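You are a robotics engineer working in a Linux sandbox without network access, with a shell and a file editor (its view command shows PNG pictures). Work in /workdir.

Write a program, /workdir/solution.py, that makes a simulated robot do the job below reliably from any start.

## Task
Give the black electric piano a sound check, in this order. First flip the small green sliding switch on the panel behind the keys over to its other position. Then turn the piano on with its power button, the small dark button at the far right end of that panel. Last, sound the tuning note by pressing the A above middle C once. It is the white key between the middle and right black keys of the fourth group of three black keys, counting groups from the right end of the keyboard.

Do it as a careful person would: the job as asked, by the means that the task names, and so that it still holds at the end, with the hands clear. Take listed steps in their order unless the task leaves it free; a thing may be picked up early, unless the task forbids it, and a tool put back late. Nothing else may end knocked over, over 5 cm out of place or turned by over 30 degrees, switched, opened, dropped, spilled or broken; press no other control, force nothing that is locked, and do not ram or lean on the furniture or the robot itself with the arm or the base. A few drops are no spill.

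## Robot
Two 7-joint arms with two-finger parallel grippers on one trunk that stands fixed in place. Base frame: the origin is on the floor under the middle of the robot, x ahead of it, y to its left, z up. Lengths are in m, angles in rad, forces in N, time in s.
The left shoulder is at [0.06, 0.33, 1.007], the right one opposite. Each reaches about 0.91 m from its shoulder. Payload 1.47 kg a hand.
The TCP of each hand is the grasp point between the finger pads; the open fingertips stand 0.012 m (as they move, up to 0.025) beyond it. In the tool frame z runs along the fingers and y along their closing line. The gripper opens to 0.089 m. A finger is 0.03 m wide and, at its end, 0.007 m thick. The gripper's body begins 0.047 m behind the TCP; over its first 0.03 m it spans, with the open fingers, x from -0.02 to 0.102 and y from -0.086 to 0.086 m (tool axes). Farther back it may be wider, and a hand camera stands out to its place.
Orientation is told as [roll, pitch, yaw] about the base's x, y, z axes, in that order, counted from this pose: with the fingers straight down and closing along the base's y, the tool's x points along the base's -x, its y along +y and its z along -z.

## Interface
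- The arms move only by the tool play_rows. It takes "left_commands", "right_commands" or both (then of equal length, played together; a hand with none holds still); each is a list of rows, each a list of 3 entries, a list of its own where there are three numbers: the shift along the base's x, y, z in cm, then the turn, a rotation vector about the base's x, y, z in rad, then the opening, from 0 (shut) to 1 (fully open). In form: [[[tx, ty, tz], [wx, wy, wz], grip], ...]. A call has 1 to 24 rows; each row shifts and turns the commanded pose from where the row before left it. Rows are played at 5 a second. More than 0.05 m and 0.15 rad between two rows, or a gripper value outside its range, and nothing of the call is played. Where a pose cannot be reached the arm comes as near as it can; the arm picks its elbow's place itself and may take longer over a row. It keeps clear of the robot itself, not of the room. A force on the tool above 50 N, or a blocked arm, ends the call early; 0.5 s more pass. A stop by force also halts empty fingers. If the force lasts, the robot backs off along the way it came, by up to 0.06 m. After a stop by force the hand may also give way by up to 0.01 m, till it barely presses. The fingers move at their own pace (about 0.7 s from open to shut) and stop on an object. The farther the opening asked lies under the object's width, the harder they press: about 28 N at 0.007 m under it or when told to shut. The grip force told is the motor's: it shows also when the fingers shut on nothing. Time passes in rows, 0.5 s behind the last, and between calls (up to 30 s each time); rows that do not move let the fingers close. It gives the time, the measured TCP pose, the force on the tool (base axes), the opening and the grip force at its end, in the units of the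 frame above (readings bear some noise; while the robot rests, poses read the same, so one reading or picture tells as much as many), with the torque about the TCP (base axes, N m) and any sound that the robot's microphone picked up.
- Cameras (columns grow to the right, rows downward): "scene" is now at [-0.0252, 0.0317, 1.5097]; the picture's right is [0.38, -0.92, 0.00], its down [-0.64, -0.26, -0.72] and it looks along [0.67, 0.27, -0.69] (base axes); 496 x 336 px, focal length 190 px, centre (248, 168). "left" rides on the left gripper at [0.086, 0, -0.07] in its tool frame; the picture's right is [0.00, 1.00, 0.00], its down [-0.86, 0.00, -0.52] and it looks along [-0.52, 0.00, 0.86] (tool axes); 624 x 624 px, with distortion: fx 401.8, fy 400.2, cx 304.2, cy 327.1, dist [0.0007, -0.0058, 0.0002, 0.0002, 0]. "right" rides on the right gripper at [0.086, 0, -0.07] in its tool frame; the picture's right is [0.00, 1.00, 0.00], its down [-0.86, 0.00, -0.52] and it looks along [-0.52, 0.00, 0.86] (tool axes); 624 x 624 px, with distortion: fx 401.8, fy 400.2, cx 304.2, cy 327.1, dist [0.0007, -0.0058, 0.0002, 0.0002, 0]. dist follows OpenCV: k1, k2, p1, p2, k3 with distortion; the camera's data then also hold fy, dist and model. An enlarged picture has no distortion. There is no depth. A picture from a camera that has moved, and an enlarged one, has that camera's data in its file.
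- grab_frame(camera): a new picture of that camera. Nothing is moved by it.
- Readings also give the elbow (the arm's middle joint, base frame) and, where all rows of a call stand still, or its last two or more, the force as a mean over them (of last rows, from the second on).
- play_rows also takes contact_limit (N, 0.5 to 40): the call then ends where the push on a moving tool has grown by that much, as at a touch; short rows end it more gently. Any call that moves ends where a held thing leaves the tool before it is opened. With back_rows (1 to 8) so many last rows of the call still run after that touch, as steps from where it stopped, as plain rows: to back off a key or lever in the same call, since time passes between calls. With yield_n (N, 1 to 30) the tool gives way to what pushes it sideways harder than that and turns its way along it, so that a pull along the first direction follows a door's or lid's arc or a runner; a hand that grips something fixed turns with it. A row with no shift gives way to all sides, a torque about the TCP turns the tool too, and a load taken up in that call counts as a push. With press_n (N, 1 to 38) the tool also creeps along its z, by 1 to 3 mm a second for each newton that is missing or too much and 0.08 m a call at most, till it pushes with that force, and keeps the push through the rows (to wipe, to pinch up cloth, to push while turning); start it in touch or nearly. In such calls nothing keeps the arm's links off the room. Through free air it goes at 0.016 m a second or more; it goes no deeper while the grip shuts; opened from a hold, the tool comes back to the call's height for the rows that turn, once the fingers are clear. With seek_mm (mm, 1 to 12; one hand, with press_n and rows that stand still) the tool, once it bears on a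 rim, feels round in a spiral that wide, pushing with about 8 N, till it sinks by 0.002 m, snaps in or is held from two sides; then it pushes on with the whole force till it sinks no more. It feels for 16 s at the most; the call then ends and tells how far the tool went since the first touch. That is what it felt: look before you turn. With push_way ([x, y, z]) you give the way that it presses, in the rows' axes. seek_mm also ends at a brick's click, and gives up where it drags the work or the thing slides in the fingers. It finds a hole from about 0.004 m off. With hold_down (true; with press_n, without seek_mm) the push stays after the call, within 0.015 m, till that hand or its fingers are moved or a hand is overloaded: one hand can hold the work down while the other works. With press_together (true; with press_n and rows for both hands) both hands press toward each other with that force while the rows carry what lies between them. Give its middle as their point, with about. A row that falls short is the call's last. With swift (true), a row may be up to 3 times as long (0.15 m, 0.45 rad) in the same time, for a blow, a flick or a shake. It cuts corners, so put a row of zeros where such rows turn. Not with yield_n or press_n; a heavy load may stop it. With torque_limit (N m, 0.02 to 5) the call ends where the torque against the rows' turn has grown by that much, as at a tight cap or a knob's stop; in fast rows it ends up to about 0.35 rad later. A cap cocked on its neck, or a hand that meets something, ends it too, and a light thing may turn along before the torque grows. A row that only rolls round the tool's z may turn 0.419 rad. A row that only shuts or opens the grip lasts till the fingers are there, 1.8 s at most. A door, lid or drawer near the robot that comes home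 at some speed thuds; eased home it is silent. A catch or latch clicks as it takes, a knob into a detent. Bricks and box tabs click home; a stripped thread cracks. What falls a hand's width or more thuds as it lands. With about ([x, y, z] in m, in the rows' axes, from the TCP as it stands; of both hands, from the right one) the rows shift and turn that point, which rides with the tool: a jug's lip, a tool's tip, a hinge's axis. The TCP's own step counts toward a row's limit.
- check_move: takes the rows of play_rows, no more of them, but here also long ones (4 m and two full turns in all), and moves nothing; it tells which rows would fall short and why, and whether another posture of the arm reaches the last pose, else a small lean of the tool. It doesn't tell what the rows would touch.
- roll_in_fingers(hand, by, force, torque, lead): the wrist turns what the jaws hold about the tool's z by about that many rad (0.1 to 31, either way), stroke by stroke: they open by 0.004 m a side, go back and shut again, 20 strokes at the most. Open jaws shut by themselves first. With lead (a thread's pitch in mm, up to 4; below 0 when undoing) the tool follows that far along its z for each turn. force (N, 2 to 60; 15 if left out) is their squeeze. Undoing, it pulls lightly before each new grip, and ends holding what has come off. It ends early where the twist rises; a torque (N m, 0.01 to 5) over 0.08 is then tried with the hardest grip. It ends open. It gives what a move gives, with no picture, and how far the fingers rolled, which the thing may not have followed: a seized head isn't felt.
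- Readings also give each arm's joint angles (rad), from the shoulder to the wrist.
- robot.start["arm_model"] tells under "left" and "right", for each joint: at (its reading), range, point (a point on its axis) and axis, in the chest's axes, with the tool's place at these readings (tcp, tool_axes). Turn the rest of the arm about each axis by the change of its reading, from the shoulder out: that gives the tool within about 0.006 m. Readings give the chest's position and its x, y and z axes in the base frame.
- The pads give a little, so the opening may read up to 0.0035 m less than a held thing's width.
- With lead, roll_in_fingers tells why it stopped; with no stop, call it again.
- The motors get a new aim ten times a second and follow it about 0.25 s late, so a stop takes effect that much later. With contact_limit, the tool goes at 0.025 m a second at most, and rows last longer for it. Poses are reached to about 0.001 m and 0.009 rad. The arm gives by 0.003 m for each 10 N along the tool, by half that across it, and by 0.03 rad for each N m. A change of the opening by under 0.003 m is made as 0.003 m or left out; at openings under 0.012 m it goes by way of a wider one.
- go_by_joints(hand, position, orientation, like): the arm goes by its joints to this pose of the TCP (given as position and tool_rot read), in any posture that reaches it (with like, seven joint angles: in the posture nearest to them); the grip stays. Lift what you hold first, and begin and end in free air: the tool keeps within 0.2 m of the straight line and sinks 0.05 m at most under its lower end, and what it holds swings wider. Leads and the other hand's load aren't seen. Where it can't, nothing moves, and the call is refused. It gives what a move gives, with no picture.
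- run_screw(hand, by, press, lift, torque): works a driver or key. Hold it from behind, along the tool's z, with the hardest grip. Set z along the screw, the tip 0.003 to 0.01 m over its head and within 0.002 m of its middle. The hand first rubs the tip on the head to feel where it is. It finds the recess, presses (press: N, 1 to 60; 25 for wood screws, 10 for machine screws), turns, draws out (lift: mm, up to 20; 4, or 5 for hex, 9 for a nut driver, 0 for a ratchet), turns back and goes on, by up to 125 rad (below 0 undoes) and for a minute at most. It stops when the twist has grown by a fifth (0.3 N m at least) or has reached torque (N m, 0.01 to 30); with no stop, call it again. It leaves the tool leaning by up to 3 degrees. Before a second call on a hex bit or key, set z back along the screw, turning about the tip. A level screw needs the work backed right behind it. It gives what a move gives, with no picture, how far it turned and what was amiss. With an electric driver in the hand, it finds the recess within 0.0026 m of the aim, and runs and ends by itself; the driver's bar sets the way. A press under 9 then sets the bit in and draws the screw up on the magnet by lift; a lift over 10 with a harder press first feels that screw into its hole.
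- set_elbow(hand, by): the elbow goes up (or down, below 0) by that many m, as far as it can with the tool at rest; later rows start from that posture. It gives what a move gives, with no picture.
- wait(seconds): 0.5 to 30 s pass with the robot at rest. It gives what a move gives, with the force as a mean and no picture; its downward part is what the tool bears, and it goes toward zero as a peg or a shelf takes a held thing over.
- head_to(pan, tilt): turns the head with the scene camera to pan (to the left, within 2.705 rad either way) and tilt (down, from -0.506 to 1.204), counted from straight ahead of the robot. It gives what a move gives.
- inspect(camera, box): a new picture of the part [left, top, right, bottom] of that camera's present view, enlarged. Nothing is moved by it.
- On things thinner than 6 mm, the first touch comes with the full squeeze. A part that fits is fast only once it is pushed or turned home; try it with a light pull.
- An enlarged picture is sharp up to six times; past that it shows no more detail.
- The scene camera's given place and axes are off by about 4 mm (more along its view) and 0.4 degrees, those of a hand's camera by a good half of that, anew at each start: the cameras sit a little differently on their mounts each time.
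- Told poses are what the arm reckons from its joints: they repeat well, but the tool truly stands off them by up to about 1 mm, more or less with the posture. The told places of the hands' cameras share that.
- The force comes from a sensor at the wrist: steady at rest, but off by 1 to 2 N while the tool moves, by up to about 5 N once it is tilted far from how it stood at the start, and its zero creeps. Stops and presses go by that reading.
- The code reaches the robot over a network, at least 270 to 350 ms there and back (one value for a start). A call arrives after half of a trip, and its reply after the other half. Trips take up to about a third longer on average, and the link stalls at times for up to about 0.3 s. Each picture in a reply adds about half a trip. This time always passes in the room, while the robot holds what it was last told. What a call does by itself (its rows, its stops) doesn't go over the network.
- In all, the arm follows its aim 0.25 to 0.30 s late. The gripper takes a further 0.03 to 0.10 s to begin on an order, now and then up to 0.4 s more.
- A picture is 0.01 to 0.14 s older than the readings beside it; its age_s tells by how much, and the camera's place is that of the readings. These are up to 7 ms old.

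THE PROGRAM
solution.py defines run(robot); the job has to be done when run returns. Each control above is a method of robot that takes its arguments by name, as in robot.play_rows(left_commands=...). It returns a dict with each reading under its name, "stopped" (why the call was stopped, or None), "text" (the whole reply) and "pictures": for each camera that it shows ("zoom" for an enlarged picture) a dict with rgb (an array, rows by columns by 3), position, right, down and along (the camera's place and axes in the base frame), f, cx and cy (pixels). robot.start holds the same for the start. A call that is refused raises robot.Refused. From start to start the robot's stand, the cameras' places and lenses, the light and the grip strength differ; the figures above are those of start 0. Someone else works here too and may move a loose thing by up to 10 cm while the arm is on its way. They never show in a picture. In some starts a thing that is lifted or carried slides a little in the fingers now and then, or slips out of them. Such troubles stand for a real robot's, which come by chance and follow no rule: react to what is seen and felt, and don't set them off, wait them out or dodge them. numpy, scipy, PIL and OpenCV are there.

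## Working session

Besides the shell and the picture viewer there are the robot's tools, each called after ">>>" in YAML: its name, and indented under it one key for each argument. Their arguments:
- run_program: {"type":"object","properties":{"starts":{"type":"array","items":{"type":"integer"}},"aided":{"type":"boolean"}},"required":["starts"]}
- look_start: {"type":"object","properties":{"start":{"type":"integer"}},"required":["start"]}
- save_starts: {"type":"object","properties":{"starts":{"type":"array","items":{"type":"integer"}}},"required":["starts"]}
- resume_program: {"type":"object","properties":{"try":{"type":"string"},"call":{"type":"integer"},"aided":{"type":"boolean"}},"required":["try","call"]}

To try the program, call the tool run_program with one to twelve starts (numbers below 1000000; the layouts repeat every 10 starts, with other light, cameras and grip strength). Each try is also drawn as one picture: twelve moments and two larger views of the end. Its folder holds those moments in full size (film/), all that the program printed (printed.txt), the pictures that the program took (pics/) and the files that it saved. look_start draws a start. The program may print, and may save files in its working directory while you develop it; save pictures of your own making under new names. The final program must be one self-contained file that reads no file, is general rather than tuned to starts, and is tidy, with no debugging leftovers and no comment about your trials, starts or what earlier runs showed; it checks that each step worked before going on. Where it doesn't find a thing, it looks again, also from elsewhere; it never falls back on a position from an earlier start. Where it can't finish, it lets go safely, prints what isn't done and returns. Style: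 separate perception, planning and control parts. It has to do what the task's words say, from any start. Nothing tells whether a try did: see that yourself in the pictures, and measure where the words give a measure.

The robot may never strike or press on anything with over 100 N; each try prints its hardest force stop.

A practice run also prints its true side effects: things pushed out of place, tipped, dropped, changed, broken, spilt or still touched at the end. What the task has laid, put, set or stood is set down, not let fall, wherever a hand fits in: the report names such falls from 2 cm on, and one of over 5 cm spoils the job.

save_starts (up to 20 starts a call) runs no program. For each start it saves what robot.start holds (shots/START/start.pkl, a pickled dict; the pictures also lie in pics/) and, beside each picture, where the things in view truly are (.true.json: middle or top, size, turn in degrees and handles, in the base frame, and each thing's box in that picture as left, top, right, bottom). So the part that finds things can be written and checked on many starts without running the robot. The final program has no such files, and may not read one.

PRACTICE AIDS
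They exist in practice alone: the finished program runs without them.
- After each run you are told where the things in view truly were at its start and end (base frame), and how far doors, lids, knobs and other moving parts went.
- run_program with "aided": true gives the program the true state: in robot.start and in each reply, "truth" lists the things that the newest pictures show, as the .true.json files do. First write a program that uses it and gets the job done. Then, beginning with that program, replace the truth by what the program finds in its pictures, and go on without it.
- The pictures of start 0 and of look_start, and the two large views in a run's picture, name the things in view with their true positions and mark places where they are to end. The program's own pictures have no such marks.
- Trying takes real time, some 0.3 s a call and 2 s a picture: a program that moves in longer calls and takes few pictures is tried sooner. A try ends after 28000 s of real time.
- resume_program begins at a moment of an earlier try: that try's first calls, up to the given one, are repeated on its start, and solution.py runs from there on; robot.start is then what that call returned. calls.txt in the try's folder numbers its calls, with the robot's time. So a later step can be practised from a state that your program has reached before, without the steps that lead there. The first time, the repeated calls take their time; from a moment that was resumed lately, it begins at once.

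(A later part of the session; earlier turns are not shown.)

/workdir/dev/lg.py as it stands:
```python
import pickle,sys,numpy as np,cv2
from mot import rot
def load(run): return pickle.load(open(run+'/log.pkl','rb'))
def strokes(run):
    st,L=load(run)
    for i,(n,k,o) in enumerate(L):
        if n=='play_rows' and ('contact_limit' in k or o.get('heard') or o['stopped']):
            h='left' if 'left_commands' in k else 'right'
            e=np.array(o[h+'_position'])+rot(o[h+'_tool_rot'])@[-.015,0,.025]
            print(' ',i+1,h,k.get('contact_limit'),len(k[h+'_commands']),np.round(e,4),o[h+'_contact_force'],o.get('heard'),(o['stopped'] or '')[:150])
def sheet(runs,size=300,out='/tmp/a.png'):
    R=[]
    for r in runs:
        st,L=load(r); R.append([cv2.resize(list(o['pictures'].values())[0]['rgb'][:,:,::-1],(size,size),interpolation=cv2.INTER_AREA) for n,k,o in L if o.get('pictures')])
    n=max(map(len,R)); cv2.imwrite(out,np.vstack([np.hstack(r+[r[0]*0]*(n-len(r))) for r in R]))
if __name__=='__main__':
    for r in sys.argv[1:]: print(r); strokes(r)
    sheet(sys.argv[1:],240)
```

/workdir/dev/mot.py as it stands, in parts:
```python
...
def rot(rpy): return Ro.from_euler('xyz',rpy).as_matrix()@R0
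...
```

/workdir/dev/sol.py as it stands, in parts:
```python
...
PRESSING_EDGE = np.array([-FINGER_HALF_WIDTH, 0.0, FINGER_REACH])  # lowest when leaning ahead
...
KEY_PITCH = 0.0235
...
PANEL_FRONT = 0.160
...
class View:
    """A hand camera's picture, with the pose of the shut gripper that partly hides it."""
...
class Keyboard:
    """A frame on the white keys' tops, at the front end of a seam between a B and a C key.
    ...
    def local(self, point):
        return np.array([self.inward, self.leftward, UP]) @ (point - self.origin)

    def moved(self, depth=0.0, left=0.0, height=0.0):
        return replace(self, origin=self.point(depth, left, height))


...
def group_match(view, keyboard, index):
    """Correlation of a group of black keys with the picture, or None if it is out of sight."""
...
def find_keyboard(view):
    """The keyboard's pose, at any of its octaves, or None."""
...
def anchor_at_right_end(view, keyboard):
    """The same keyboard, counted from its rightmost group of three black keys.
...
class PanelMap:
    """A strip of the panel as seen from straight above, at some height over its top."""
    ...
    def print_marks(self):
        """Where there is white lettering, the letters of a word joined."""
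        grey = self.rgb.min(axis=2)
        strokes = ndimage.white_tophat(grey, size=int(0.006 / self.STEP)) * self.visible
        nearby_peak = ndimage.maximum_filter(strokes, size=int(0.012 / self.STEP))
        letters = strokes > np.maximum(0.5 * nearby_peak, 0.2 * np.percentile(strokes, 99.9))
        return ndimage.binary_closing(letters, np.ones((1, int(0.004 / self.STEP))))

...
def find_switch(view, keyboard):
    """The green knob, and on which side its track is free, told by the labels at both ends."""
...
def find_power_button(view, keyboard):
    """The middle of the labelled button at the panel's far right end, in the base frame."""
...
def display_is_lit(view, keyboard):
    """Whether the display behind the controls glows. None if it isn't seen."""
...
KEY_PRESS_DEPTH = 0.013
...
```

>>> run_program:
  starts: [20,21,23,25,26,28,29]

```text
start 20: the program ran to its end; ended at 75 s after 43 calls; force stops 0; side effects: none; picture: runs/007_start20/film.png
truly, at the start (base frame, m): piano mode switch middle [0.721, 0.091, 0.867], slid to 0.0 (shut 0.0, open 0.012); piano power button middle [0.711, -0.058, 0.864], slid to -0.0 (shut 0.0, open 0.002); piano a four key middle [0.601, 0.468, 0.82], turned to -0.0 degrees (shut 0.0, open 2.0); piano a seven key middle [0.582, -0.025, 0.82], turned to -0.0 degrees (shut 0.0, open 2.0); piano b seven key middle [0.589, -0.051, 0.82], turned to -0.0 degrees (shut 0.0, open 2.0); piano c eight key middle [0.593, -0.073, 0.82], turned to -0.0 degrees (shut 0.0, open 2.0); piano g seven key middle [0.583, -0.002, 0.82], turned to -0.0 degrees (shut 0.0, open 2.0); piano a sharp seven key middle [0.621, -0.039, 0.827], turned to -0.0 degrees (shut 0.0, open 2.0); piano g sharp seven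 key middle [0.622, -0.015, 0.827], turned to -0.0 degrees (shut 0.0, open 2.0); piano f seven key middle [0.592, 0.023, 0.82], turned to -0.0 degrees (shut 0.0, open 2.0); piano f sharp seven key middle [0.623, 0.008, 0.827], turned to -0.0 degrees (shut 0.0, open 2.0); piano e seven key middle [0.593, 0.043, 0.82], turned to -0.0 degrees (shut 0.0, open 2.0); piano d seven key middle [0.585, 0.068, 0.82], turned to -0.0 degrees (shut 0.0, open 2.0); piano d sharp seven key middle [0.624, 0.055, 0.827], turned to -0.0 degrees (shut 0.0, open 2.0); piano volume dial middle [0.724, 0.021, 0.874], turned to 90.0 degrees (shut 0.0, open 180.0); piano c sharp seven key middle [0.625, 0.079, 0.827], turned to -0.0 degrees (shut 0.0, open 2.0)
truly, at the end (base frame, m): piano a four key middle [0.601, 0.468, 0.82], turned to -0.0 degrees (shut 0.0, open 2.0); piano g five key middle [0.596, 0.327, 0.82], turned to -0.0 degrees (shut 0.0, open 2.0); piano a five key middle [0.595, 0.303, 0.82], turned to -0.0 degrees (shut 0.0, open 2.0); piano d five key middle [0.598, 0.397, 0.82], turned to -0.0 degrees (shut 0.0, open 2.0); piano f five key middle [0.605, 0.352, 0.82], turned to -0.0 degrees (shut 0.0, open 2.0); piano e five key middle [0.605, 0.372, 0.82], turned to -0.0 degrees (shut 0.0, open 2.0); piano b five key middle [0.602, 0.278, 0.82], turned to -0.0 degrees (shut 0.0, open 2.0); piano c five key middle [0.607, 0.422, 0.82], turned to -0.0 degrees (shut 0.0, open 2.0); piano c six key middle [0.601, 0.258, 0.82], turned to -0.0 degrees (shut 0.0, open 2.0); piano d six key middle [0.592, 0.233, 0.82], turned to -0.0 degrees (shut 0.0, open 2.0); piano b four key middle [0.608, 0.442, 0.82], turned to -0.0 degrees (shut 0.0, open 2.0); piano f sharp five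 key middle [0.635, 0.337, 0.827], turned to -0.0 degrees (shut 0.0, open 2.0); piano g sharp five key middle [0.635, 0.313, 0.827], turned to -0.0 degrees (shut 0.0, open 2.0); piano d sharp five key middle [0.637, 0.384, 0.827], turned to -0.0 degrees (shut 0.0, open 2.0); piano a sharp five key middle [0.634, 0.29, 0.827], turned to -0.0 degrees (shut 0.0, open 2.0); piano c sharp five key middle [0.638, 0.407, 0.827], turned to -0.0 degrees (shut 0.0, open 2.0)
truly, parts that move: piano mode switch slides from 0 (shut) to 12 (open) mm: 0 at the start, 0 to 12 on the way, 12 at the end; piano power button slides from 0 (shut) to 2 (open) mm: -0 at the start, -0 to 1.1 on the way, -0 at the end; piano a four key turns from 0 (shut) to 2 (open) degrees: -0 at the start, -0 to 1.9 on the way, -0 at the end; piano a seven key turns from 0 (shut) to 2 (open) degrees: -0 at the start, -0 to -0 on the way, -0 at the end; piano b seven key turns from 0 (shut) to 2 (open) degrees: -0 at the start, -0 to -0 on the way, -0 at the end; piano c eight key turns from 0 (shut) to 2 (open) degrees: -0 at the start, -0 to -0 on the way, -0 at the end; piano g seven key turns from 0 (shut) to 2 (open) degrees: -0 at the start, -0 to -0 on the way, -0 at the end; piano a sharp seven key turns from 0 (shut) to 2 (open) degrees: -0 at the start, -0 to -0 on the way, -0 at the end
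The sound check is done.

start 21: the program ran to its end; ended at 87 s after 46 calls; force stops 0; side effects: none; picture: runs/007_start21/film.png
truly, at the start (base frame, m): piano mode switch middle [0.792, 0.085, 0.867], slid to 0.0 (shut 0.0, open 0.012); piano power button middle [0.783, -0.065, 0.864], slid to -0.0 (shut 0.0, open 0.002); piano a four key middle [0.67, 0.46, 0.82], turned to -0.0 degrees (shut 0.0, open 2.0); piano a five key middle [0.665, 0.296, 0.82], turned to -0.0 degrees (shut 0.0, open 2.0); piano d six key middle [0.662, 0.226, 0.82], turned to -0.0 degrees (shut 0.0, open 2.0); piano g five key middle [0.665, 0.32, 0.82], turned to -0.0 degrees (shut 0.0, open 2.0); piano b five key middle [0.672, 0.271, 0.82], turned to -0.0 degrees (shut 0.0, open 2.0); piano c six key middle [0.671, 0.251, 0.82], turned to -0.0 degrees (shut 0.0, open 2.0); piano e six key middle [0.669, 0.2, 0.82], turned to -0.0 degrees (shut 0.0, open 2.0); piano f five key middle [0.674, 0.345, 0.82], turned to -0.0 degrees (shut 0.0, open 2.0); piano f six key middle [0.669, 0.18, 0.82], turned to -0.0 degrees (shut 0.0, open 2.0); piano g six key middle [0.66, 0.155, 0.82], turned to -0.0 degrees (shut 0.0, open 2.0); piano e five key middle [0.675, 0.364, 0.82], turned to -0.0 degrees (shut 0.0, open 2.0); piano d five key middle [0.668, 0.39, 0.82], turned to -0.0 degrees (shut 0.0, open 2.0); piano a six key middle [0.659, 0.132, 0.82], turned to -0.0 degrees (shut 0.0, open 2.0); piano a sharp five key middle [0.704, 0.283, 0.827], turned to -0.0 degrees (shut 0.0, open 2.0)
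truly, at the end (base frame, m): piano a four key middle [0.67, 0.46, 0.82], turned to -0.0 degrees (shut 0.0, open 2.0)
truly, parts that move: piano mode switch slides from 0 (shut) to 12 (open) mm: 0 at the start, 0 to 12 on the way, 12 at the end; piano power button slides from 0 (shut) to 2 (open) mm: -0 at the start, -0 to 0.4 on the way, -0 at the end; piano a four key turns from 0 (shut) to 2 (open) degrees: -0 at the start, -0 to 1.9 on the way, -0 at the end; piano a five key turns from 0 (shut) to 2 (open) degrees: -0 at the start, -0 to -0 on the way, -0 at the end; piano d six key turns from 0 (shut) to 2 (open) degrees: -0 at the start, -0 to -0 on the way, -0 at the end; piano g five key turns from 0 (shut) to 2 (open) degrees: -0 at the start, -0 to -0 on the way, -0 at the end; piano b five key turns from 0 (shut) to 2 (open) degrees: -0 at the start, -0 to -0 on the way, -0 at the end; piano c six key turns from 0 (shut) to 2 (open) degrees: -0 at the start, -0 to -0 on the way, -0 at the end
The sound check is done.

start 23: the program ran to its end; ended at 81 s after 45 calls; force stops 0; side effects: none; picture: runs/007_start23/film.png
truly, at the start (base frame, m): piano mode switch middle [0.718, 0.091, 0.867], slid to 0.0 (shut 0.0, open 0.012); piano power button middle [0.706, -0.059, 0.864], slid to -0.0 (shut 0.0, open 0.002); piano a four key middle [0.604, 0.469, 0.82], turned to -0.0 degrees (shut 0.0, open 2.0); piano a seven key middle [0.577, -0.024, 0.82], turned to -0.0 degrees (shut 0.0, open 2.0); piano b seven key middle [0.583, -0.05, 0.82], turned to -0.0 degrees (shut 0.0, open 2.0); piano d six key middle [0.591, 0.234, 0.82], turned to -0.0 degrees (shut 0.0, open 2.0); piano c eight key middle [0.587, -0.072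, 0.82], turned to -0.0 degrees (shut 0.0, open 2.0); piano g seven key middle [0.578, -0.001, 0.82], turned to -0.0 degrees (shut 0.0, open 2.0); piano g six key middle [0.587, 0.164, 0.82], turned to -0.0 degrees (shut 0.0, open 2.0); piano e six key middle [0.598, 0.208, 0.82], turned to -0.0 degrees (shut 0.0, open 2.0); piano a six key middle [0.586, 0.14, 0.82], turned to -0.0 degrees (shut 0.0, open 2.0); piano f six key middle [0.597, 0.188, 0.82], turned to -0.0 degrees (shut 0.0, open 2.0); piano c six key middle [0.6, 0.259, 0.82], turned to -0.0 degrees (shut 0.0, open 2.0); piano a sharp seven key middle [0.616, -0.038, 0.827], turned to -0.0 degrees (shut 0.0, open 2.0); piano f seven key middle [0.588, 0.024, 0.82], turned to -0.0 degrees (shut 0.0, open 2.0); piano a five key middle [0.595, 0.305, 0.82], turned to -0.0 degrees (shut 0.0, open 2.0)
truly, at the end (base frame, m): piano a four key middle [0.604, 0.469, 0.82], turned to -0.0 degrees (shut 0.0, open 2.0); piano g five key middle [0.596, 0.328, 0.82], turned to -0.0 degrees (shut 0.0, open 2.0); piano a five key middle [0.595, 0.305, 0.82], turned to -0.0 degrees (shut 0.0, open 2.0); piano d five key middle [0.6, 0.398, 0.82], turned to -0.0 degrees (shut 0.0, open 2.0); piano f five key middle [0.606, 0.353, 0.82], turned to -0.0 degrees (shut 0.0, open 2.0); piano e five key middle [0.607, 0.373, 0.82], turned to -0.0 degrees (shut 0.0, open 2.0); piano b five key middle [0.602, 0.279, 0.82], turned to -0.0 degrees (shut 0.0, open 2.0); piano c six key middle [0.6, 0.259, 0.82], turned to -0.0 degrees (shut 0.0, open 2.0); piano d six key middle [0.591, 0.234, 0.82], turned to -0.0 degrees (shut 0.0, open 2.0); piano c five key middle [0.609, 0.423, 0.82], turned to -0.0 degrees (shut 0.0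, open 2.0); piano f sharp five key middle [0.636, 0.338, 0.827], turned to -0.0 degrees (shut 0.0, open 2.0); piano g sharp five key middle [0.635, 0.314, 0.827], turned to -0.0 degrees (shut 0.0, open 2.0); piano b four key middle [0.611, 0.443, 0.82], turned to -0.0 degrees (shut 0.0, open 2.0); piano a sharp five key middle [0.634, 0.291, 0.827], turned to -0.0 degrees (shut 0.0, open 2.0); piano d sharp five key middle [0.639, 0.384, 0.827], turned to -0.0 degrees (shut 0.0, open 2.0); piano c sharp five key middle [0.64, 0.408, 0.827], turned to -0.0 degrees (shut 0.0, open 2.0)
truly, parts that move: piano mode switch slides from 0 (shut) to 12 (open) mm: 0 at the start, 0 to 12 on the way, 12 at the end; piano power button slides from 0 (shut) to 2 (open) mm: -0 at the start, -0 to 1.9 on the way, -0 at the end; piano a four key turns from 0 (shut) to 2 (open) degrees: -0 at the start, -0 to 1.8 on the way, -0 at the end; piano a seven key turns from 0 (shut) to 2 (open) degrees: -0 at the start, -0 to -0 on the way, -0 at the end; piano b seven key turns from 0 (shut) to 2 (open) degrees: -0 at the start, -0 to -0 on the way, -0 at the end; piano d six key turns from 0 (shut) to 2 (open) degrees: -0 at the start, -0 to -0 on the way, -0 at the end; piano c eight key turns from 0 (shut) to 2 (open) degrees: -0 at the start, -0 to -0 on the way, -0 at the end; piano g seven key turns from 0 (shut) to 2 (open) degrees: -0 at the start, -0 to -0 on the way, -0 at the end
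The sound check is done.

start 25: the program ran to its end; ended at 82 s after 43 calls; force stops 0; side effects: none; picture: runs/007_start25/film.png
truly, at the start (base frame, m): piano mode switch middle [0.726, 0.084, 0.867], slid to 0.0 (shut 0.0, open 0.012); piano power button middle [0.718, -0.066, 0.864], slid to -0.0 (shut 0.0, open 0.002); piano a four key middle [0.601, 0.458, 0.82], turned to -0.0 degrees (shut 0.0, open 2.0)
truly, at the end (base frame, m): piano a four key middle [0.601, 0.458, 0.82], turned to -0.0 degrees (shut 0.0, open 2.0); piano g five key middle [0.597, 0.317, 0.82], turned to -0.0 degrees (shut 0.0, open 2.0); piano d five key middle [0.599, 0.388, 0.82], turned to -0.0 degrees (shut 0.0, open 2.0); piano a five key middle [0.596, 0.294, 0.82], turned to -0.0 degrees (shut 0.0, open 2.0); piano f five key middle [0.606, 0.342, 0.82], turned to -0.0 degrees (shut 0.0, open 2.0); piano e five key middle [0.606, 0.362, 0.82], turned to -0.0 degrees (shut 0.0, open 2.0); piano c five key middle [0.608, 0.413, 0.82], turned to -0.0 degrees (shut 0.0, open 2.0); piano b five key middle [0.604, 0.268, 0.82], turned to -0.0 degrees (shut 0.0, open 2.0); piano b four key middle [0.608, 0.433, 0.82], turned to -0.0 degrees (shut 0.0, open 2.0); piano c six key middle [0.603, 0.248, 0.82], turned to -0.0 degrees (shut 0.0, open 2.0); piano f sharp five key middle [0.637, 0.328, 0.827], turned to -0.0 degrees (shut 0.0, open 2.0); piano d six key middle [0.595, 0.223, 0.82], turned to -0.0 degrees (shut 0.0, open 2.0); piano d sharp five key middle [0.638, 0.375, 0.827], turned to -0.0 degrees (shut 0.0, open 2.0); piano g sharp five key middle [0.636, 0.304, 0.827], turned to -0.0 degrees (shut 0.0, open 2.0); piano c sharp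 five key middle [0.639, 0.398, 0.827], turned to -0.0 degrees (shut 0.0, open 2.0); piano a sharp five key middle [0.636, 0.281, 0.827], turned to -0.0 degrees (shut 0.0, open 2.0)
truly, parts that move: piano mode switch slides from 0 (shut) to 12 (open) mm: 0 at the start, 0 to 12 on the way, 12 at the end; piano power button slides from 0 (shut) to 2 (open) mm: -0 at the start, -0 to 1.6 on the way, -0 at the end; piano a four key turns from 0 (shut) to 2 (open) degrees: -0 at the start, -0 to 2 on the way, -0 at the end; piano g five key turns from 0 (shut) to 2 (open) degrees: -0 at the start, -0 to -0 on the way, -0 at the end; piano d five key turns from 0 (shut) to 2 (open) degrees: -0 at the start, -0 to -0 on the way, -0 at the end; piano a five key turns from 0 (shut) to 2 (open) degrees: -0 at the start, -0 to -0 on the way, -0 at the end; piano f five key turns from 0 (shut) to 2 (open) degrees: -0 at the start, -0 to -0 on the way, -0 at the end; piano e five key turns from 0 (shut) to 2 (open) degrees: -0 at the start, -0 to -0 on the way, -0 at the end
The sound check is done.

start 26: the program ran to its end; ended at 66 s after 41 calls; force stops 0; side effects: none; picture: runs/007_start26/film.png
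truly, at the start (base frame, m): piano mode switch middle [0.684, 0.161, 0.867], slid to 0.0 (shut 0.0, open 0.012); piano power button middle [0.691, 0.011, 0.864], slid to -0.0 (shut 0.0, open 0.002); piano a four key middle [0.522, 0.522, 0.82], turned to -0.0 degrees (shut 0.0, open 2.0); piano d six key middle [0.54, 0.287, 0.82], turned to -0.0 degrees (shut 0.0, open 2.0); piano c six key middle [0.546, 0.313, 0.82], turned to -0.0 degrees (shut 0.0, open 2.0); piano a five key middle [0.535, 0.358, 0.82], turned to -0.0 degrees (shut 0.0, open 2.0); piano b five key middle [0.544, 0.333, 0.82], turned to -0.0 degrees (shut 0.0, open 2.0); piano e six key middle [0.55, 0.263, 0.82], turned to -0.0 degrees (shut 0.0, open 2.0); piano f six key middle [0.551, 0.243, 0.82], turned to -0.0 degrees (shut 0.0, open 2.0); piano g five key middle [0.533, 0.381, 0.82], turned to -0.0 degrees (shut 0.0, open 2.0); piano g six key middle [0.545, 0.217, 0.82], turned to -0.0 degrees (shut 0.0, open 2.0); piano a six key middle [0.547, 0.193, 0.82], turned to -0.0 degrees (shut 0.0, open 2.0); piano c sharp six key middle [0.578, 0.302, 0.827], turned to -0.0 degrees (shut 0.0, open 2.0); piano d sharp six key middle [0.58, 0.278, 0.827], turned to -0.0 degrees (shut 0.0, open 2.0); piano a sharp five key middle [0.575, 0.349, 0.827], turned to -0.0 degrees (shut 0.0, open 2.0); piano f five key middle [0.539, 0.407, 0.82], turned to -0.0 degrees (shut 0.0, open 2.0)
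truly, at the end (base frame, m): piano a four key middle [0.522, 0.522, 0.82], turned to -0.0 degrees (shut 0.0, open 2.0); piano a five key middle [0.535, 0.358, 0.82], turned to -0.0 degrees (shut 0.0, open 2.0); piano g five key middle [0.533, 0.381, 0.82], turned to -0.0 degrees (shut 0.0, open 2.0); piano b five key middle [0.544, 0.333, 0.82], turned to -0.0 degrees (shut 0.0, open 2.0); piano f five key middle [0.539, 0.407, 0.82], turned to -0.0 degrees (shut 0.0, open 2.0); piano c six key middle [0.546, 0.313, 0.82], turned to -0.0 degrees (shut 0.0, open 2.0); piano d six key middle [0.54, 0.287, 0.82], turned to -0.0 degrees (shut 0.0, open 2.0); piano e five key middle [0.538, 0.427, 0.82], turned to -0.0 degrees (shut 0.0, open 2.0); piano d five key middle [0.528, 0.451, 0.82], turned to -0.0 degrees (shut 0.0, open 2.0); piano g sharp five key middle [0.573, 0.372, 0.827], turned to -0.0 degrees (shut 0.0, open 2.0); piano a sharp five key middle [0.575, 0.349, 0.827], turned to -0.0 degrees (shut 0.0, open 2.0); piano f sharp five key middle [0.571, 0.396, 0.827], turned to -0.0 degrees (shut 0.0, open 2.0); piano e six key middle [0.55, 0.263, 0.82], turned to -0.0 degrees (shut 0.0, open 2.0); piano c sharp six key middle [0.578, 0.302, 0.827], turned to -0.0 degrees (shut 0.0, open 2.0); piano d sharp five key middle [0.568, 0.442, 0.827], turned to -0.0 degrees (shut 0.0, open 2.0); piano c five key middle [0.534, 0.477, 0.82], turned to -0.0 degrees (shut 0.0, open 2.0)
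truly, parts that move: piano mode switch slides from 0 (shut) to 12 (open) mm: 0 at the start, 0 to 12 on the way, 12 at the end; piano power button slides from 0 (shut) to 2 (open) mm: -0 at the start, -0 to 1.1 on the way, -0 at the end; piano a four key turns from 0 (shut) to 2 (open) degrees: -0 at the start, -0 to 2 on the way, -0 at the end; piano d six key turns from 0 (shut) to 2 (open) degrees: -0 at the start, -0 to -0 on the way, -0 at the end; piano c six key turns from 0 (shut) to 2 (open) degrees: -0 at the start, -0 to -0 on the way, -0 at the end; piano a five key turns from 0 (shut) to 2 (open) degrees: -0 at the start, -0 to -0 on the way, -0 at the end; piano b five key turns from 0 (shut) to 2 (open) degrees: -0 at the start, -0 to -0 on the way, -0 at the end; piano e six key turns from 0 (shut) to 2 (open) degrees: -0 at the start, -0 to -0 on the way, -0 at the end
The sound check is done.

start 28: the program ran to its end; ended at 65 s after 39 calls; force stops 0; side effects: none; picture: runs/007_start28/film.png
truly, at the start (base frame, m): piano power button middle [0.72, 0.094, 0.864], slid to -0.0 (shut 0.0, open 0.002); piano a four key middle [0.55, 0.604, 0.82], turned to -0.0 degrees (shut 0.0, open 2.0); piano g five key middle [0.561, 0.463, 0.82], turned to -0.0 degrees (shut 0.0, open 2.0); piano a five key middle [0.563, 0.44, 0.82], turned to -0.0 degrees (shut 0.0, open 2.0); piano f five key middle [0.567, 0.489, 0.82], turned to -0.0 degrees (shut 0.0, open 2.0); piano e five key middle [0.566, 0.509, 0.82], turned to -0.0 degrees (shut 0.0, open 2.0); piano d five key middle [0.556, 0.534, 0.82], turned to -0.0 degrees (shut 0.0, open 2.0); piano b five key middle [0.573, 0.415, 0.82], turned to -0.0 degrees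 (shut 0.0, open 2.0); piano f sharp five key middle [0.6, 0.478, 0.827], turned to -0.0 degrees (shut 0.0, open 2.0); piano g sharp five key middle [0.601, 0.455, 0.827], turned to -0.0 degrees (shut 0.0, open 2.0); piano c six key middle [0.574, 0.395, 0.82], turned to -0.0 degrees (shut 0.0, open 2.0); piano a sharp five key middle [0.603, 0.431, 0.827], turned to -0.0 degrees (shut 0.0, open 2.0); piano d sharp five key middle [0.596, 0.525, 0.827], turned to -0.0 degrees (shut 0.0, open 2.0); piano c five key middle [0.562, 0.559, 0.82], turned to -0.0 degrees (shut 0.0, open 2.0); piano d six key middle [0.568, 0.37, 0.82], turned to -0.0 degrees (shut 0.0, open 2.0); piano c sharp five key middle [0.594, 0.548, 0.827], turned to -0.0 degrees (shut 0.0, open 2.0)
truly, at the end (base frame, m): piano a four key middle [0.55, 0.604, 0.82], turned to -0.0 degrees (shut 0.0, open 2.0); piano d six key middle [0.568, 0.37, 0.82], turned to -0.0 degrees (shut 0.0, open 2.0); piano e six key middle [0.578, 0.345, 0.82], turned to -0.0 degrees (shut 0.0, open 2.0); piano c six key middle [0.574, 0.395, 0.82], turned to -0.0 degrees (shut 0.0, open 2.0); piano g six key middle [0.573, 0.299, 0.82], turned to -0.0 degrees (shut 0.0, open 2.0); piano f six key middle [0.579, 0.325, 0.82], turned to -0.0 degrees (shut 0.0, open 2.0); piano b five key middle [0.573, 0.415, 0.82], turned to -0.0 degrees (shut 0.0, open 2.0); piano a five key middle [0.563, 0.44, 0.82], turned to -0.0 degrees (shut 0.0, open 2.0); piano a six key middle [0.575, 0.276, 0.82], turned to -0.0 degrees (shut 0.0, open 2.0); piano g five key middle [0.561, 0.463, 0.82], turned to -0.0 degrees (shut 0.0, open 2.0); piano d sharp six key middle [0.608, 0.361, 0.827], turned to -0.0 degrees (shut 0.0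, open 2.0); piano c sharp six key middle [0.607, 0.384, 0.827], turned to -0.0 degrees (shut 0.0, open 2.0); piano f sharp six key middle [0.612, 0.314, 0.827], turned to -0.0 degrees (shut 0.0, open 2.0); piano a sharp five key middle [0.603, 0.431, 0.827], turned to -0.0 degrees (shut 0.0, open 2.0); piano b six key middle [0.585, 0.251, 0.82], turned to -0.0 degrees (shut 0.0, open 2.0); piano g sharp six key middle [0.614, 0.291, 0.827], turned to -0.0 degrees (shut 0.0, open 2.0)
truly, parts that move: piano power button slides from 0 (shut) to 2 (open) mm: -0 at the start, -0 to 0.8 on the way, -0 at the end; piano a four key turns from 0 (shut) to 2 (open) degrees: -0 at the start, -0 to 1.8 on the way, -0 at the end; piano g five key turns from 0 (shut) to 2 (open) degrees: -0 at the start, -0 to -0 on the way, -0 at the end; piano a five key turns from 0 (shut) to 2 (open) degrees: -0 at the start, -0 to -0 on the way, -0 at the end; piano f five key turns from 0 (shut) to 2 (open) degrees: -0 at the start, -0 to -0 on the way, -0 at the end; piano e five key turns from 0 (shut) to 2 (open) degrees: -0 at the start, -0 to -0 on the way, -0 at the end; piano d five key turns from 0 (shut) to 2 (open) degrees: -0 at the start, -0 to -0 on the way, -0 at the end; piano b five key turns from 0 (shut) to 2 (open) degrees: -0 at the start, -0 to -0 on the way, -0 at the end
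The sound check is done.

start 29: the program ran to its end; ended at 81 s after 45 calls; force stops 0; side effects: none; picture: runs/007_start29/film.png
truly, at the start (base frame, m): piano mode switch middle [0.711, 0.064, 0.867], slid to 0.0 (shut 0.0, open 0.012); piano power button middle [0.696, -0.086, 0.864], slid to -0.0 (shut 0.0, open 0.002); piano a four key middle [0.605, 0.444, 0.82], turned to -0.0 degrees (shut 0.0, open 2.0); piano d six key middle [0.587, 0.209, 0.82], turned to -0.0 degrees (shut 0.0, open 2.0); piano g six key middle [0.582, 0.139, 0.82], turned to -0.0 degrees (shut 0.0, open 2.0); piano a six key middle [0.58, 0.116, 0.82], turned to -0.0 degrees (shut 0.0, open 2.0); piano e six key middle [0.594, 0.184, 0.82], turned to -0.0 degrees (shut 0.0, open 2.0); piano f six key middle [0.592, 0.164, 0.82], turned to -0.0 degrees (shut 0.0, open 2.0); piano c six key middle [0.597, 0.234, 0.82], turned to -0.0 degrees (shut 0.0, open 2.0); piano b five key middle [0.599, 0.254, 0.82], turned to -0.0 degrees (shut 0.0, open 2.0); piano a seven key middle [0.568, -0.048, 0.82], turned to -0.0 degrees (shut 0.0, open 2.0); piano a five key middle [0.593, 0.28, 0.82], turned to -0.0 degrees (shut 0.0, open 2.0); piano b seven key middle [0.574, -0.074, 0.82], turned to -0.0 degrees (shut 0.0, open 2.0); piano b six key middle [0.587, 0.09, 0.82], turned to -0.0 degrees (shut 0.0, open 2.0); piano c eight key middle [0.578, -0.096, 0.82], turned to -0.0 degrees (shut 0.0, open 2.0); piano g seven key middle [0.57, -0.025, 0.82], turned to -0.0 degrees (shut 0.0, open 2.0)
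truly, at the end (base frame, m): piano a four key middle [0.605, 0.444, 0.82], turned to -0.0 degrees (shut 0.0, open 2.0); piano g five key middle [0.594, 0.303, 0.82], turned to -0.0 degrees (shut 0.0, open 2.0); piano d five key middle [0.6, 0.374, 0.82], turned to -0.0 degrees (shut 0.0, open 2.0); piano a five key middle [0.593, 0.28, 0.82], turned to -0.0 degrees (shut 0.0, open 2.0); piano f five key middle [0.604, 0.328, 0.82], turned to -0.0 degrees (shut 0.0, open 2.0); piano e five key middle [0.606, 0.348, 0.82], turned to -0.0 degrees (shut 0.0, open 2.0); piano c five key middle [0.609, 0.398, 0.82], turned to -0.0 degrees (shut 0.0, open 2.0); piano b five key middle [0.599, 0.254, 0.82], turned to -0.0 degrees (shut 0.0, open 2.0); piano b four key middle [0.611, 0.418, 0.82], turned to -0.0 degrees (shut 0.0, open 2.0); piano c six key middle [0.597, 0.234, 0.82], turned to -0.0 degrees (shut 0.0, open 2.0); piano f sharp five key middle [0.635, 0.312, 0.827], turned to -0.0 degrees (shut 0.0, open 2.0); piano d sharp five key middle [0.638, 0.359, 0.827], turned to -0.0 degrees (shut 0.0, open 2.0); piano d six key middle [0.587, 0.209, 0.82], turned to -0.0 degrees (shut 0.0, open 2.0); piano g sharp five key middle [0.633, 0.289, 0.827], turned to -0.0 degrees (shut 0.0, open 2.0); piano c sharp five key middle [0.64, 0.382, 0.827], turned to -0.0 degrees (shut 0.0, open 2.0); piano g four key middle [0.606, 0.467, 0.82], turned to -0.0 degrees (shut 0.0, open 2.0)
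truly, parts that move: piano mode switch slides from 0 (shut) to 12 (open) mm: 0 at the start, 0 to 12 on the way, 12 at the end; piano power button slides from 0 (shut) to 2 (open) mm: -0 at the start, -0 to 1.7 on the way, -0 at the end; piano a four key turns from 0 (shut) to 2 (open) degrees: -0 at the start, -0 to 1.8 on the way, -0 at the end; piano d six key turns from 0 (shut) to 2 (open) degrees: -0 at the start, -0 to -0 on the way, -0 at the end; piano g six key turns from 0 (shut) to 2 (open) degrees: -0 at the start, -0 to -0 on the way, -0 at the end; piano a six key turns from 0 (shut) to 2 (open) degrees: -0 at the start, -0 to -0 on the way, -0 at the end; piano e six key turns from 0 (shut) to 2 (open) degrees: -0 at the start, -0 to -0 on the way, -0 at the end; piano f six key turns from 0 (shut) to 2 (open) degrees: -0 at the start, -0 to -0 on the way, -0 at the end
The sound check is done.
```

```bash
cd /workdir/dev; cat > ev.py <<'E'
import sys,json,glob,re,numpy as np
import sol
from sol import *
from lg import load
from mot import rot
def truth(s):
    T={t['name']:t for t in json.load(open(f'/workdir/shots/{s%10}/pics/000_left.true.json'))['things']}
    k=T['piano a four key']; h=np.array(k['handles'][0])
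    b=None
    for q in (s%10,s%10+10):
        for t in json.load(open(f'/workdir/shots/{q}/pics/000_left.true.json'))['things']:
            if t['name']=='piano mode switch': b=np.array(t['centre'])
    d=b-h; yaw=np.arctan2(d[1],d[0])-np.arctan2(-.3708,.170)
    return Keyboard(h,yaw).moved(-.025,-22.5*KEY_PITCH)
def views(run):
    st,L=load(run); last=st; out=[]
    for n,k,o in L:
        if 'left_position' in o: last=o
        if n=='grab_frame':
            h=k['camera']; out.append((h,View(o['pictures'][h],np.array(last[h+'_position']),rot(last[h+'_tool_rot'])),o['pictures'][h]))
    return out,L
def kind(v,tr):
    e=tr.local(v.position)
    return 'survey' if e[2]>.36 else 'panel' if e[1]<.3 else 'key' if e[2]>.17 else 'hover'
mm=lambda x: np.round(np.asarray(x)*1000,1).tolist()
if __name__=='__main__':
  for run in sys.argv[1:]:
    s=int(re.search(r'start(\d+)',run).group(1)); tr=truth(s); V,L=views(run); txt=[]
    ks=''.join(kind(v,tr)[0] for h,v,_ in V)
    for n,k,o in L:
        if n=='play_rows':
            h='left' if 'left_commands' in k else 'right'
            if 'contact_limit' in k:
                e=tr.local(np.array(o[h+'_position'])+rot(o[h+'_tool_rot'])@PRESSING_EDGE)
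                if e[1]>.4: e=e-[KEY_PRESS_DEPTH,22.5*KEY_PITCH,0]; nm='key'
                elif e[1]<.06: e=e-[.191,.0088,.036]; nm='btn'+h[0].upper()
                else: e=e-[.195,.158,.032]; nm='sw'
                txt.append(f"{nm}{int(k['contact_limit'])}{mm(e)}{'' if o['stopped'] else ' NOSTOP'} {o.get('heard','')}")
            elif o.get('heard') or o['stopped']: txt.append(f"EXTRA {o.get('heard')} {o['stopped']}")
    print(s,ks,' | '.join(txt))
E
python ev.py ../runs/007*
cat > ev2.py <<'E'
from ev import *
for run in sys.argv[1:]:
    s=int(re.search(r'start(\d+)',run).group(1)); tr=truth(s); V,L=views(run)
    v=V[0][1]; k=find_keyboard(v); k=anchor_at_right_end(v,k)
    if k is None: print(s,'none'); continue
    print(s,mm(tr.local(k.origin)),round(np.degrees(k.yaw-tr.yaw),2),' '.join('--' if m is None else '%d'%(100*m) for m in [group_match(v,k,i) for i in range(-2,8)]),end='  ')
    for h,v,_ in V:
        if kind(v,tr)=='panel':
            sw=find_switch(v,k); b=find_power_button(v,k)
            print(sw and sw.free_way,display_is_lit(v,k),b is not None and mm(tr.local(b)[:2]-[.191,.0088]),end=';')
    print()
E
python ev2.py ../runs/007*
python - <<'E'
from ev import *
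rows=[]
for run in sorted(glob.glob('../runs/00[67]*')):
    s=int(re.search(r'start(\d+)',run).group(1)); tr=truth(s); V,L=views(run)
    P=[v for h,v,_ in V if kind(v,tr)=='panel']; r=[]
    for v in (P[0],P[-1]):
        m=PanelMap(v,tr,(PANEL_FRONT,.245),.002); n=500
        im=m.rgb[::-1,:n][:,::-1].astype(np.uint8).copy(); im[~m.visible[::-1,:n][:,::-1]]//=3
        r.append(im)
    mk=m.print_marks()[::-1,:n][:,::-1]; r.append(np.dstack([mk*255]*3).astype(np.uint8))
    rows.append(np.hstack(r))
cv2.imwrite('/tmp/a.png',np.vstack(rows)[:,:,::-1])
E
```

```text
20 sppppkh sw4[-26.2, -1.1, 0.0]  | sw10[-6.3, -1.9, 2.7] click | btnR10[1.4, -5.2, -1.7] click | key8[2.2, -1.3, -9.7] click
21 sppppkhh sw4[-27.6, -4.0, -0.7]  | sw10[-5.3, -6.1, 3.0] click | btnR10[1.1, 2.0, -0.9] click | key8[4.1, -0.8, -10.2] click
23 sppppkhh sw4[-29.0, 1.6, -1.2]  | sw10[-6.1, 1.3, 1.3] click | btnR10[2.2, -2.5, -2.7] click | key8[0.3, 1.6, -10.0] click
25 sppppkh sw4[-30.7, 0.3, -0.7]  | sw10[-6.8, 1.2, 2.4] click | btnR10[-0.9, -2.0, -2.4] click | key8[-0.1, -1.0, -10.5] click
26 sppppkhh sw4[-25.0, -1.1, -0.6]  | sw10[-6.4, -1.9, 2.1] click | btnL10[4.7, -3.8, -2.0] click | key8[3.6, -0.2, -10.4] click
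28 sppppkh sw4[-26.9, -1.5, -0.7]  | sw10[-7.8, -1.7, 1.2] click | btnL10[1.3, -3.9, -1.8] click | key8[1.6, -0.9, -10.0] click
29 sppppkhh sw4[-28.0, -1.1, 0.3]  | sw10[-5.4, -1.3, 3.6] click | btnR10[2.5, -2.0, -2.4] click | key8[1.6, -2.2, -9.4] click
20 [1.8, -4.0, -5.3] -0.24 8 43 83 81 84 89 87 92 91 --  1 False [2.1, -4.3];-1 False [2.1, -4.1];-1 False [0.3, -4.8];-1 True [0.3, -4.8];
21 [4.3, -4.5, 4.8] 0.25 18 49 82 82 79 88 87 89 91 --  1 False [1.5, -6.7];-1 False [1.0, -6.7];-1 False [0.0, 2.8];-1 True [-0.2, 2.8];
23 [1.5, 1.8, 0.0] 0.11 0 48 80 85 83 86 86 91 -- --  1 False [0.3, 0.4];-1 False [0.0, 0.6];-1 False [2.3, -3.4];-1 True [1.8, -3.4];
25 [-0.9, -1.0, 0.6] 0.03 12 48 82 81 81 90 89 92 91 --  1 False [-2.1, -2.2];-1 False [-2.1, -2.2];-1 False [-2.1, -2.0];-1 True [-2.1, -1.7];
26 [4.8, -3.3, -2.8] 0.03 3 42 79 85 85 90 89 92 -- --  1 False [3.5, -4.2];-1 False [3.5, -4.2];-1 False [3.5, -4.0];-1 True [3.5, -4.2];
28 [2.1, -1.3, -0.6] 0.04 30 38 78 85 87 90 91 -- -- --  1 False [1.3, -3.5];-1 False [1.3, -3.2];-1 False [1.3, -3.5];-1 True [1.3, -3.5];
29 [0.1, 0.1, -1.2] -0.24 17 49 81 85 84 87 87 91 91 --  1 False [-0.6, -3.0];-1 False [-1.1, -3.0];-1 False [1.9, -1.6];-1 True [1.9, -1.8];
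```

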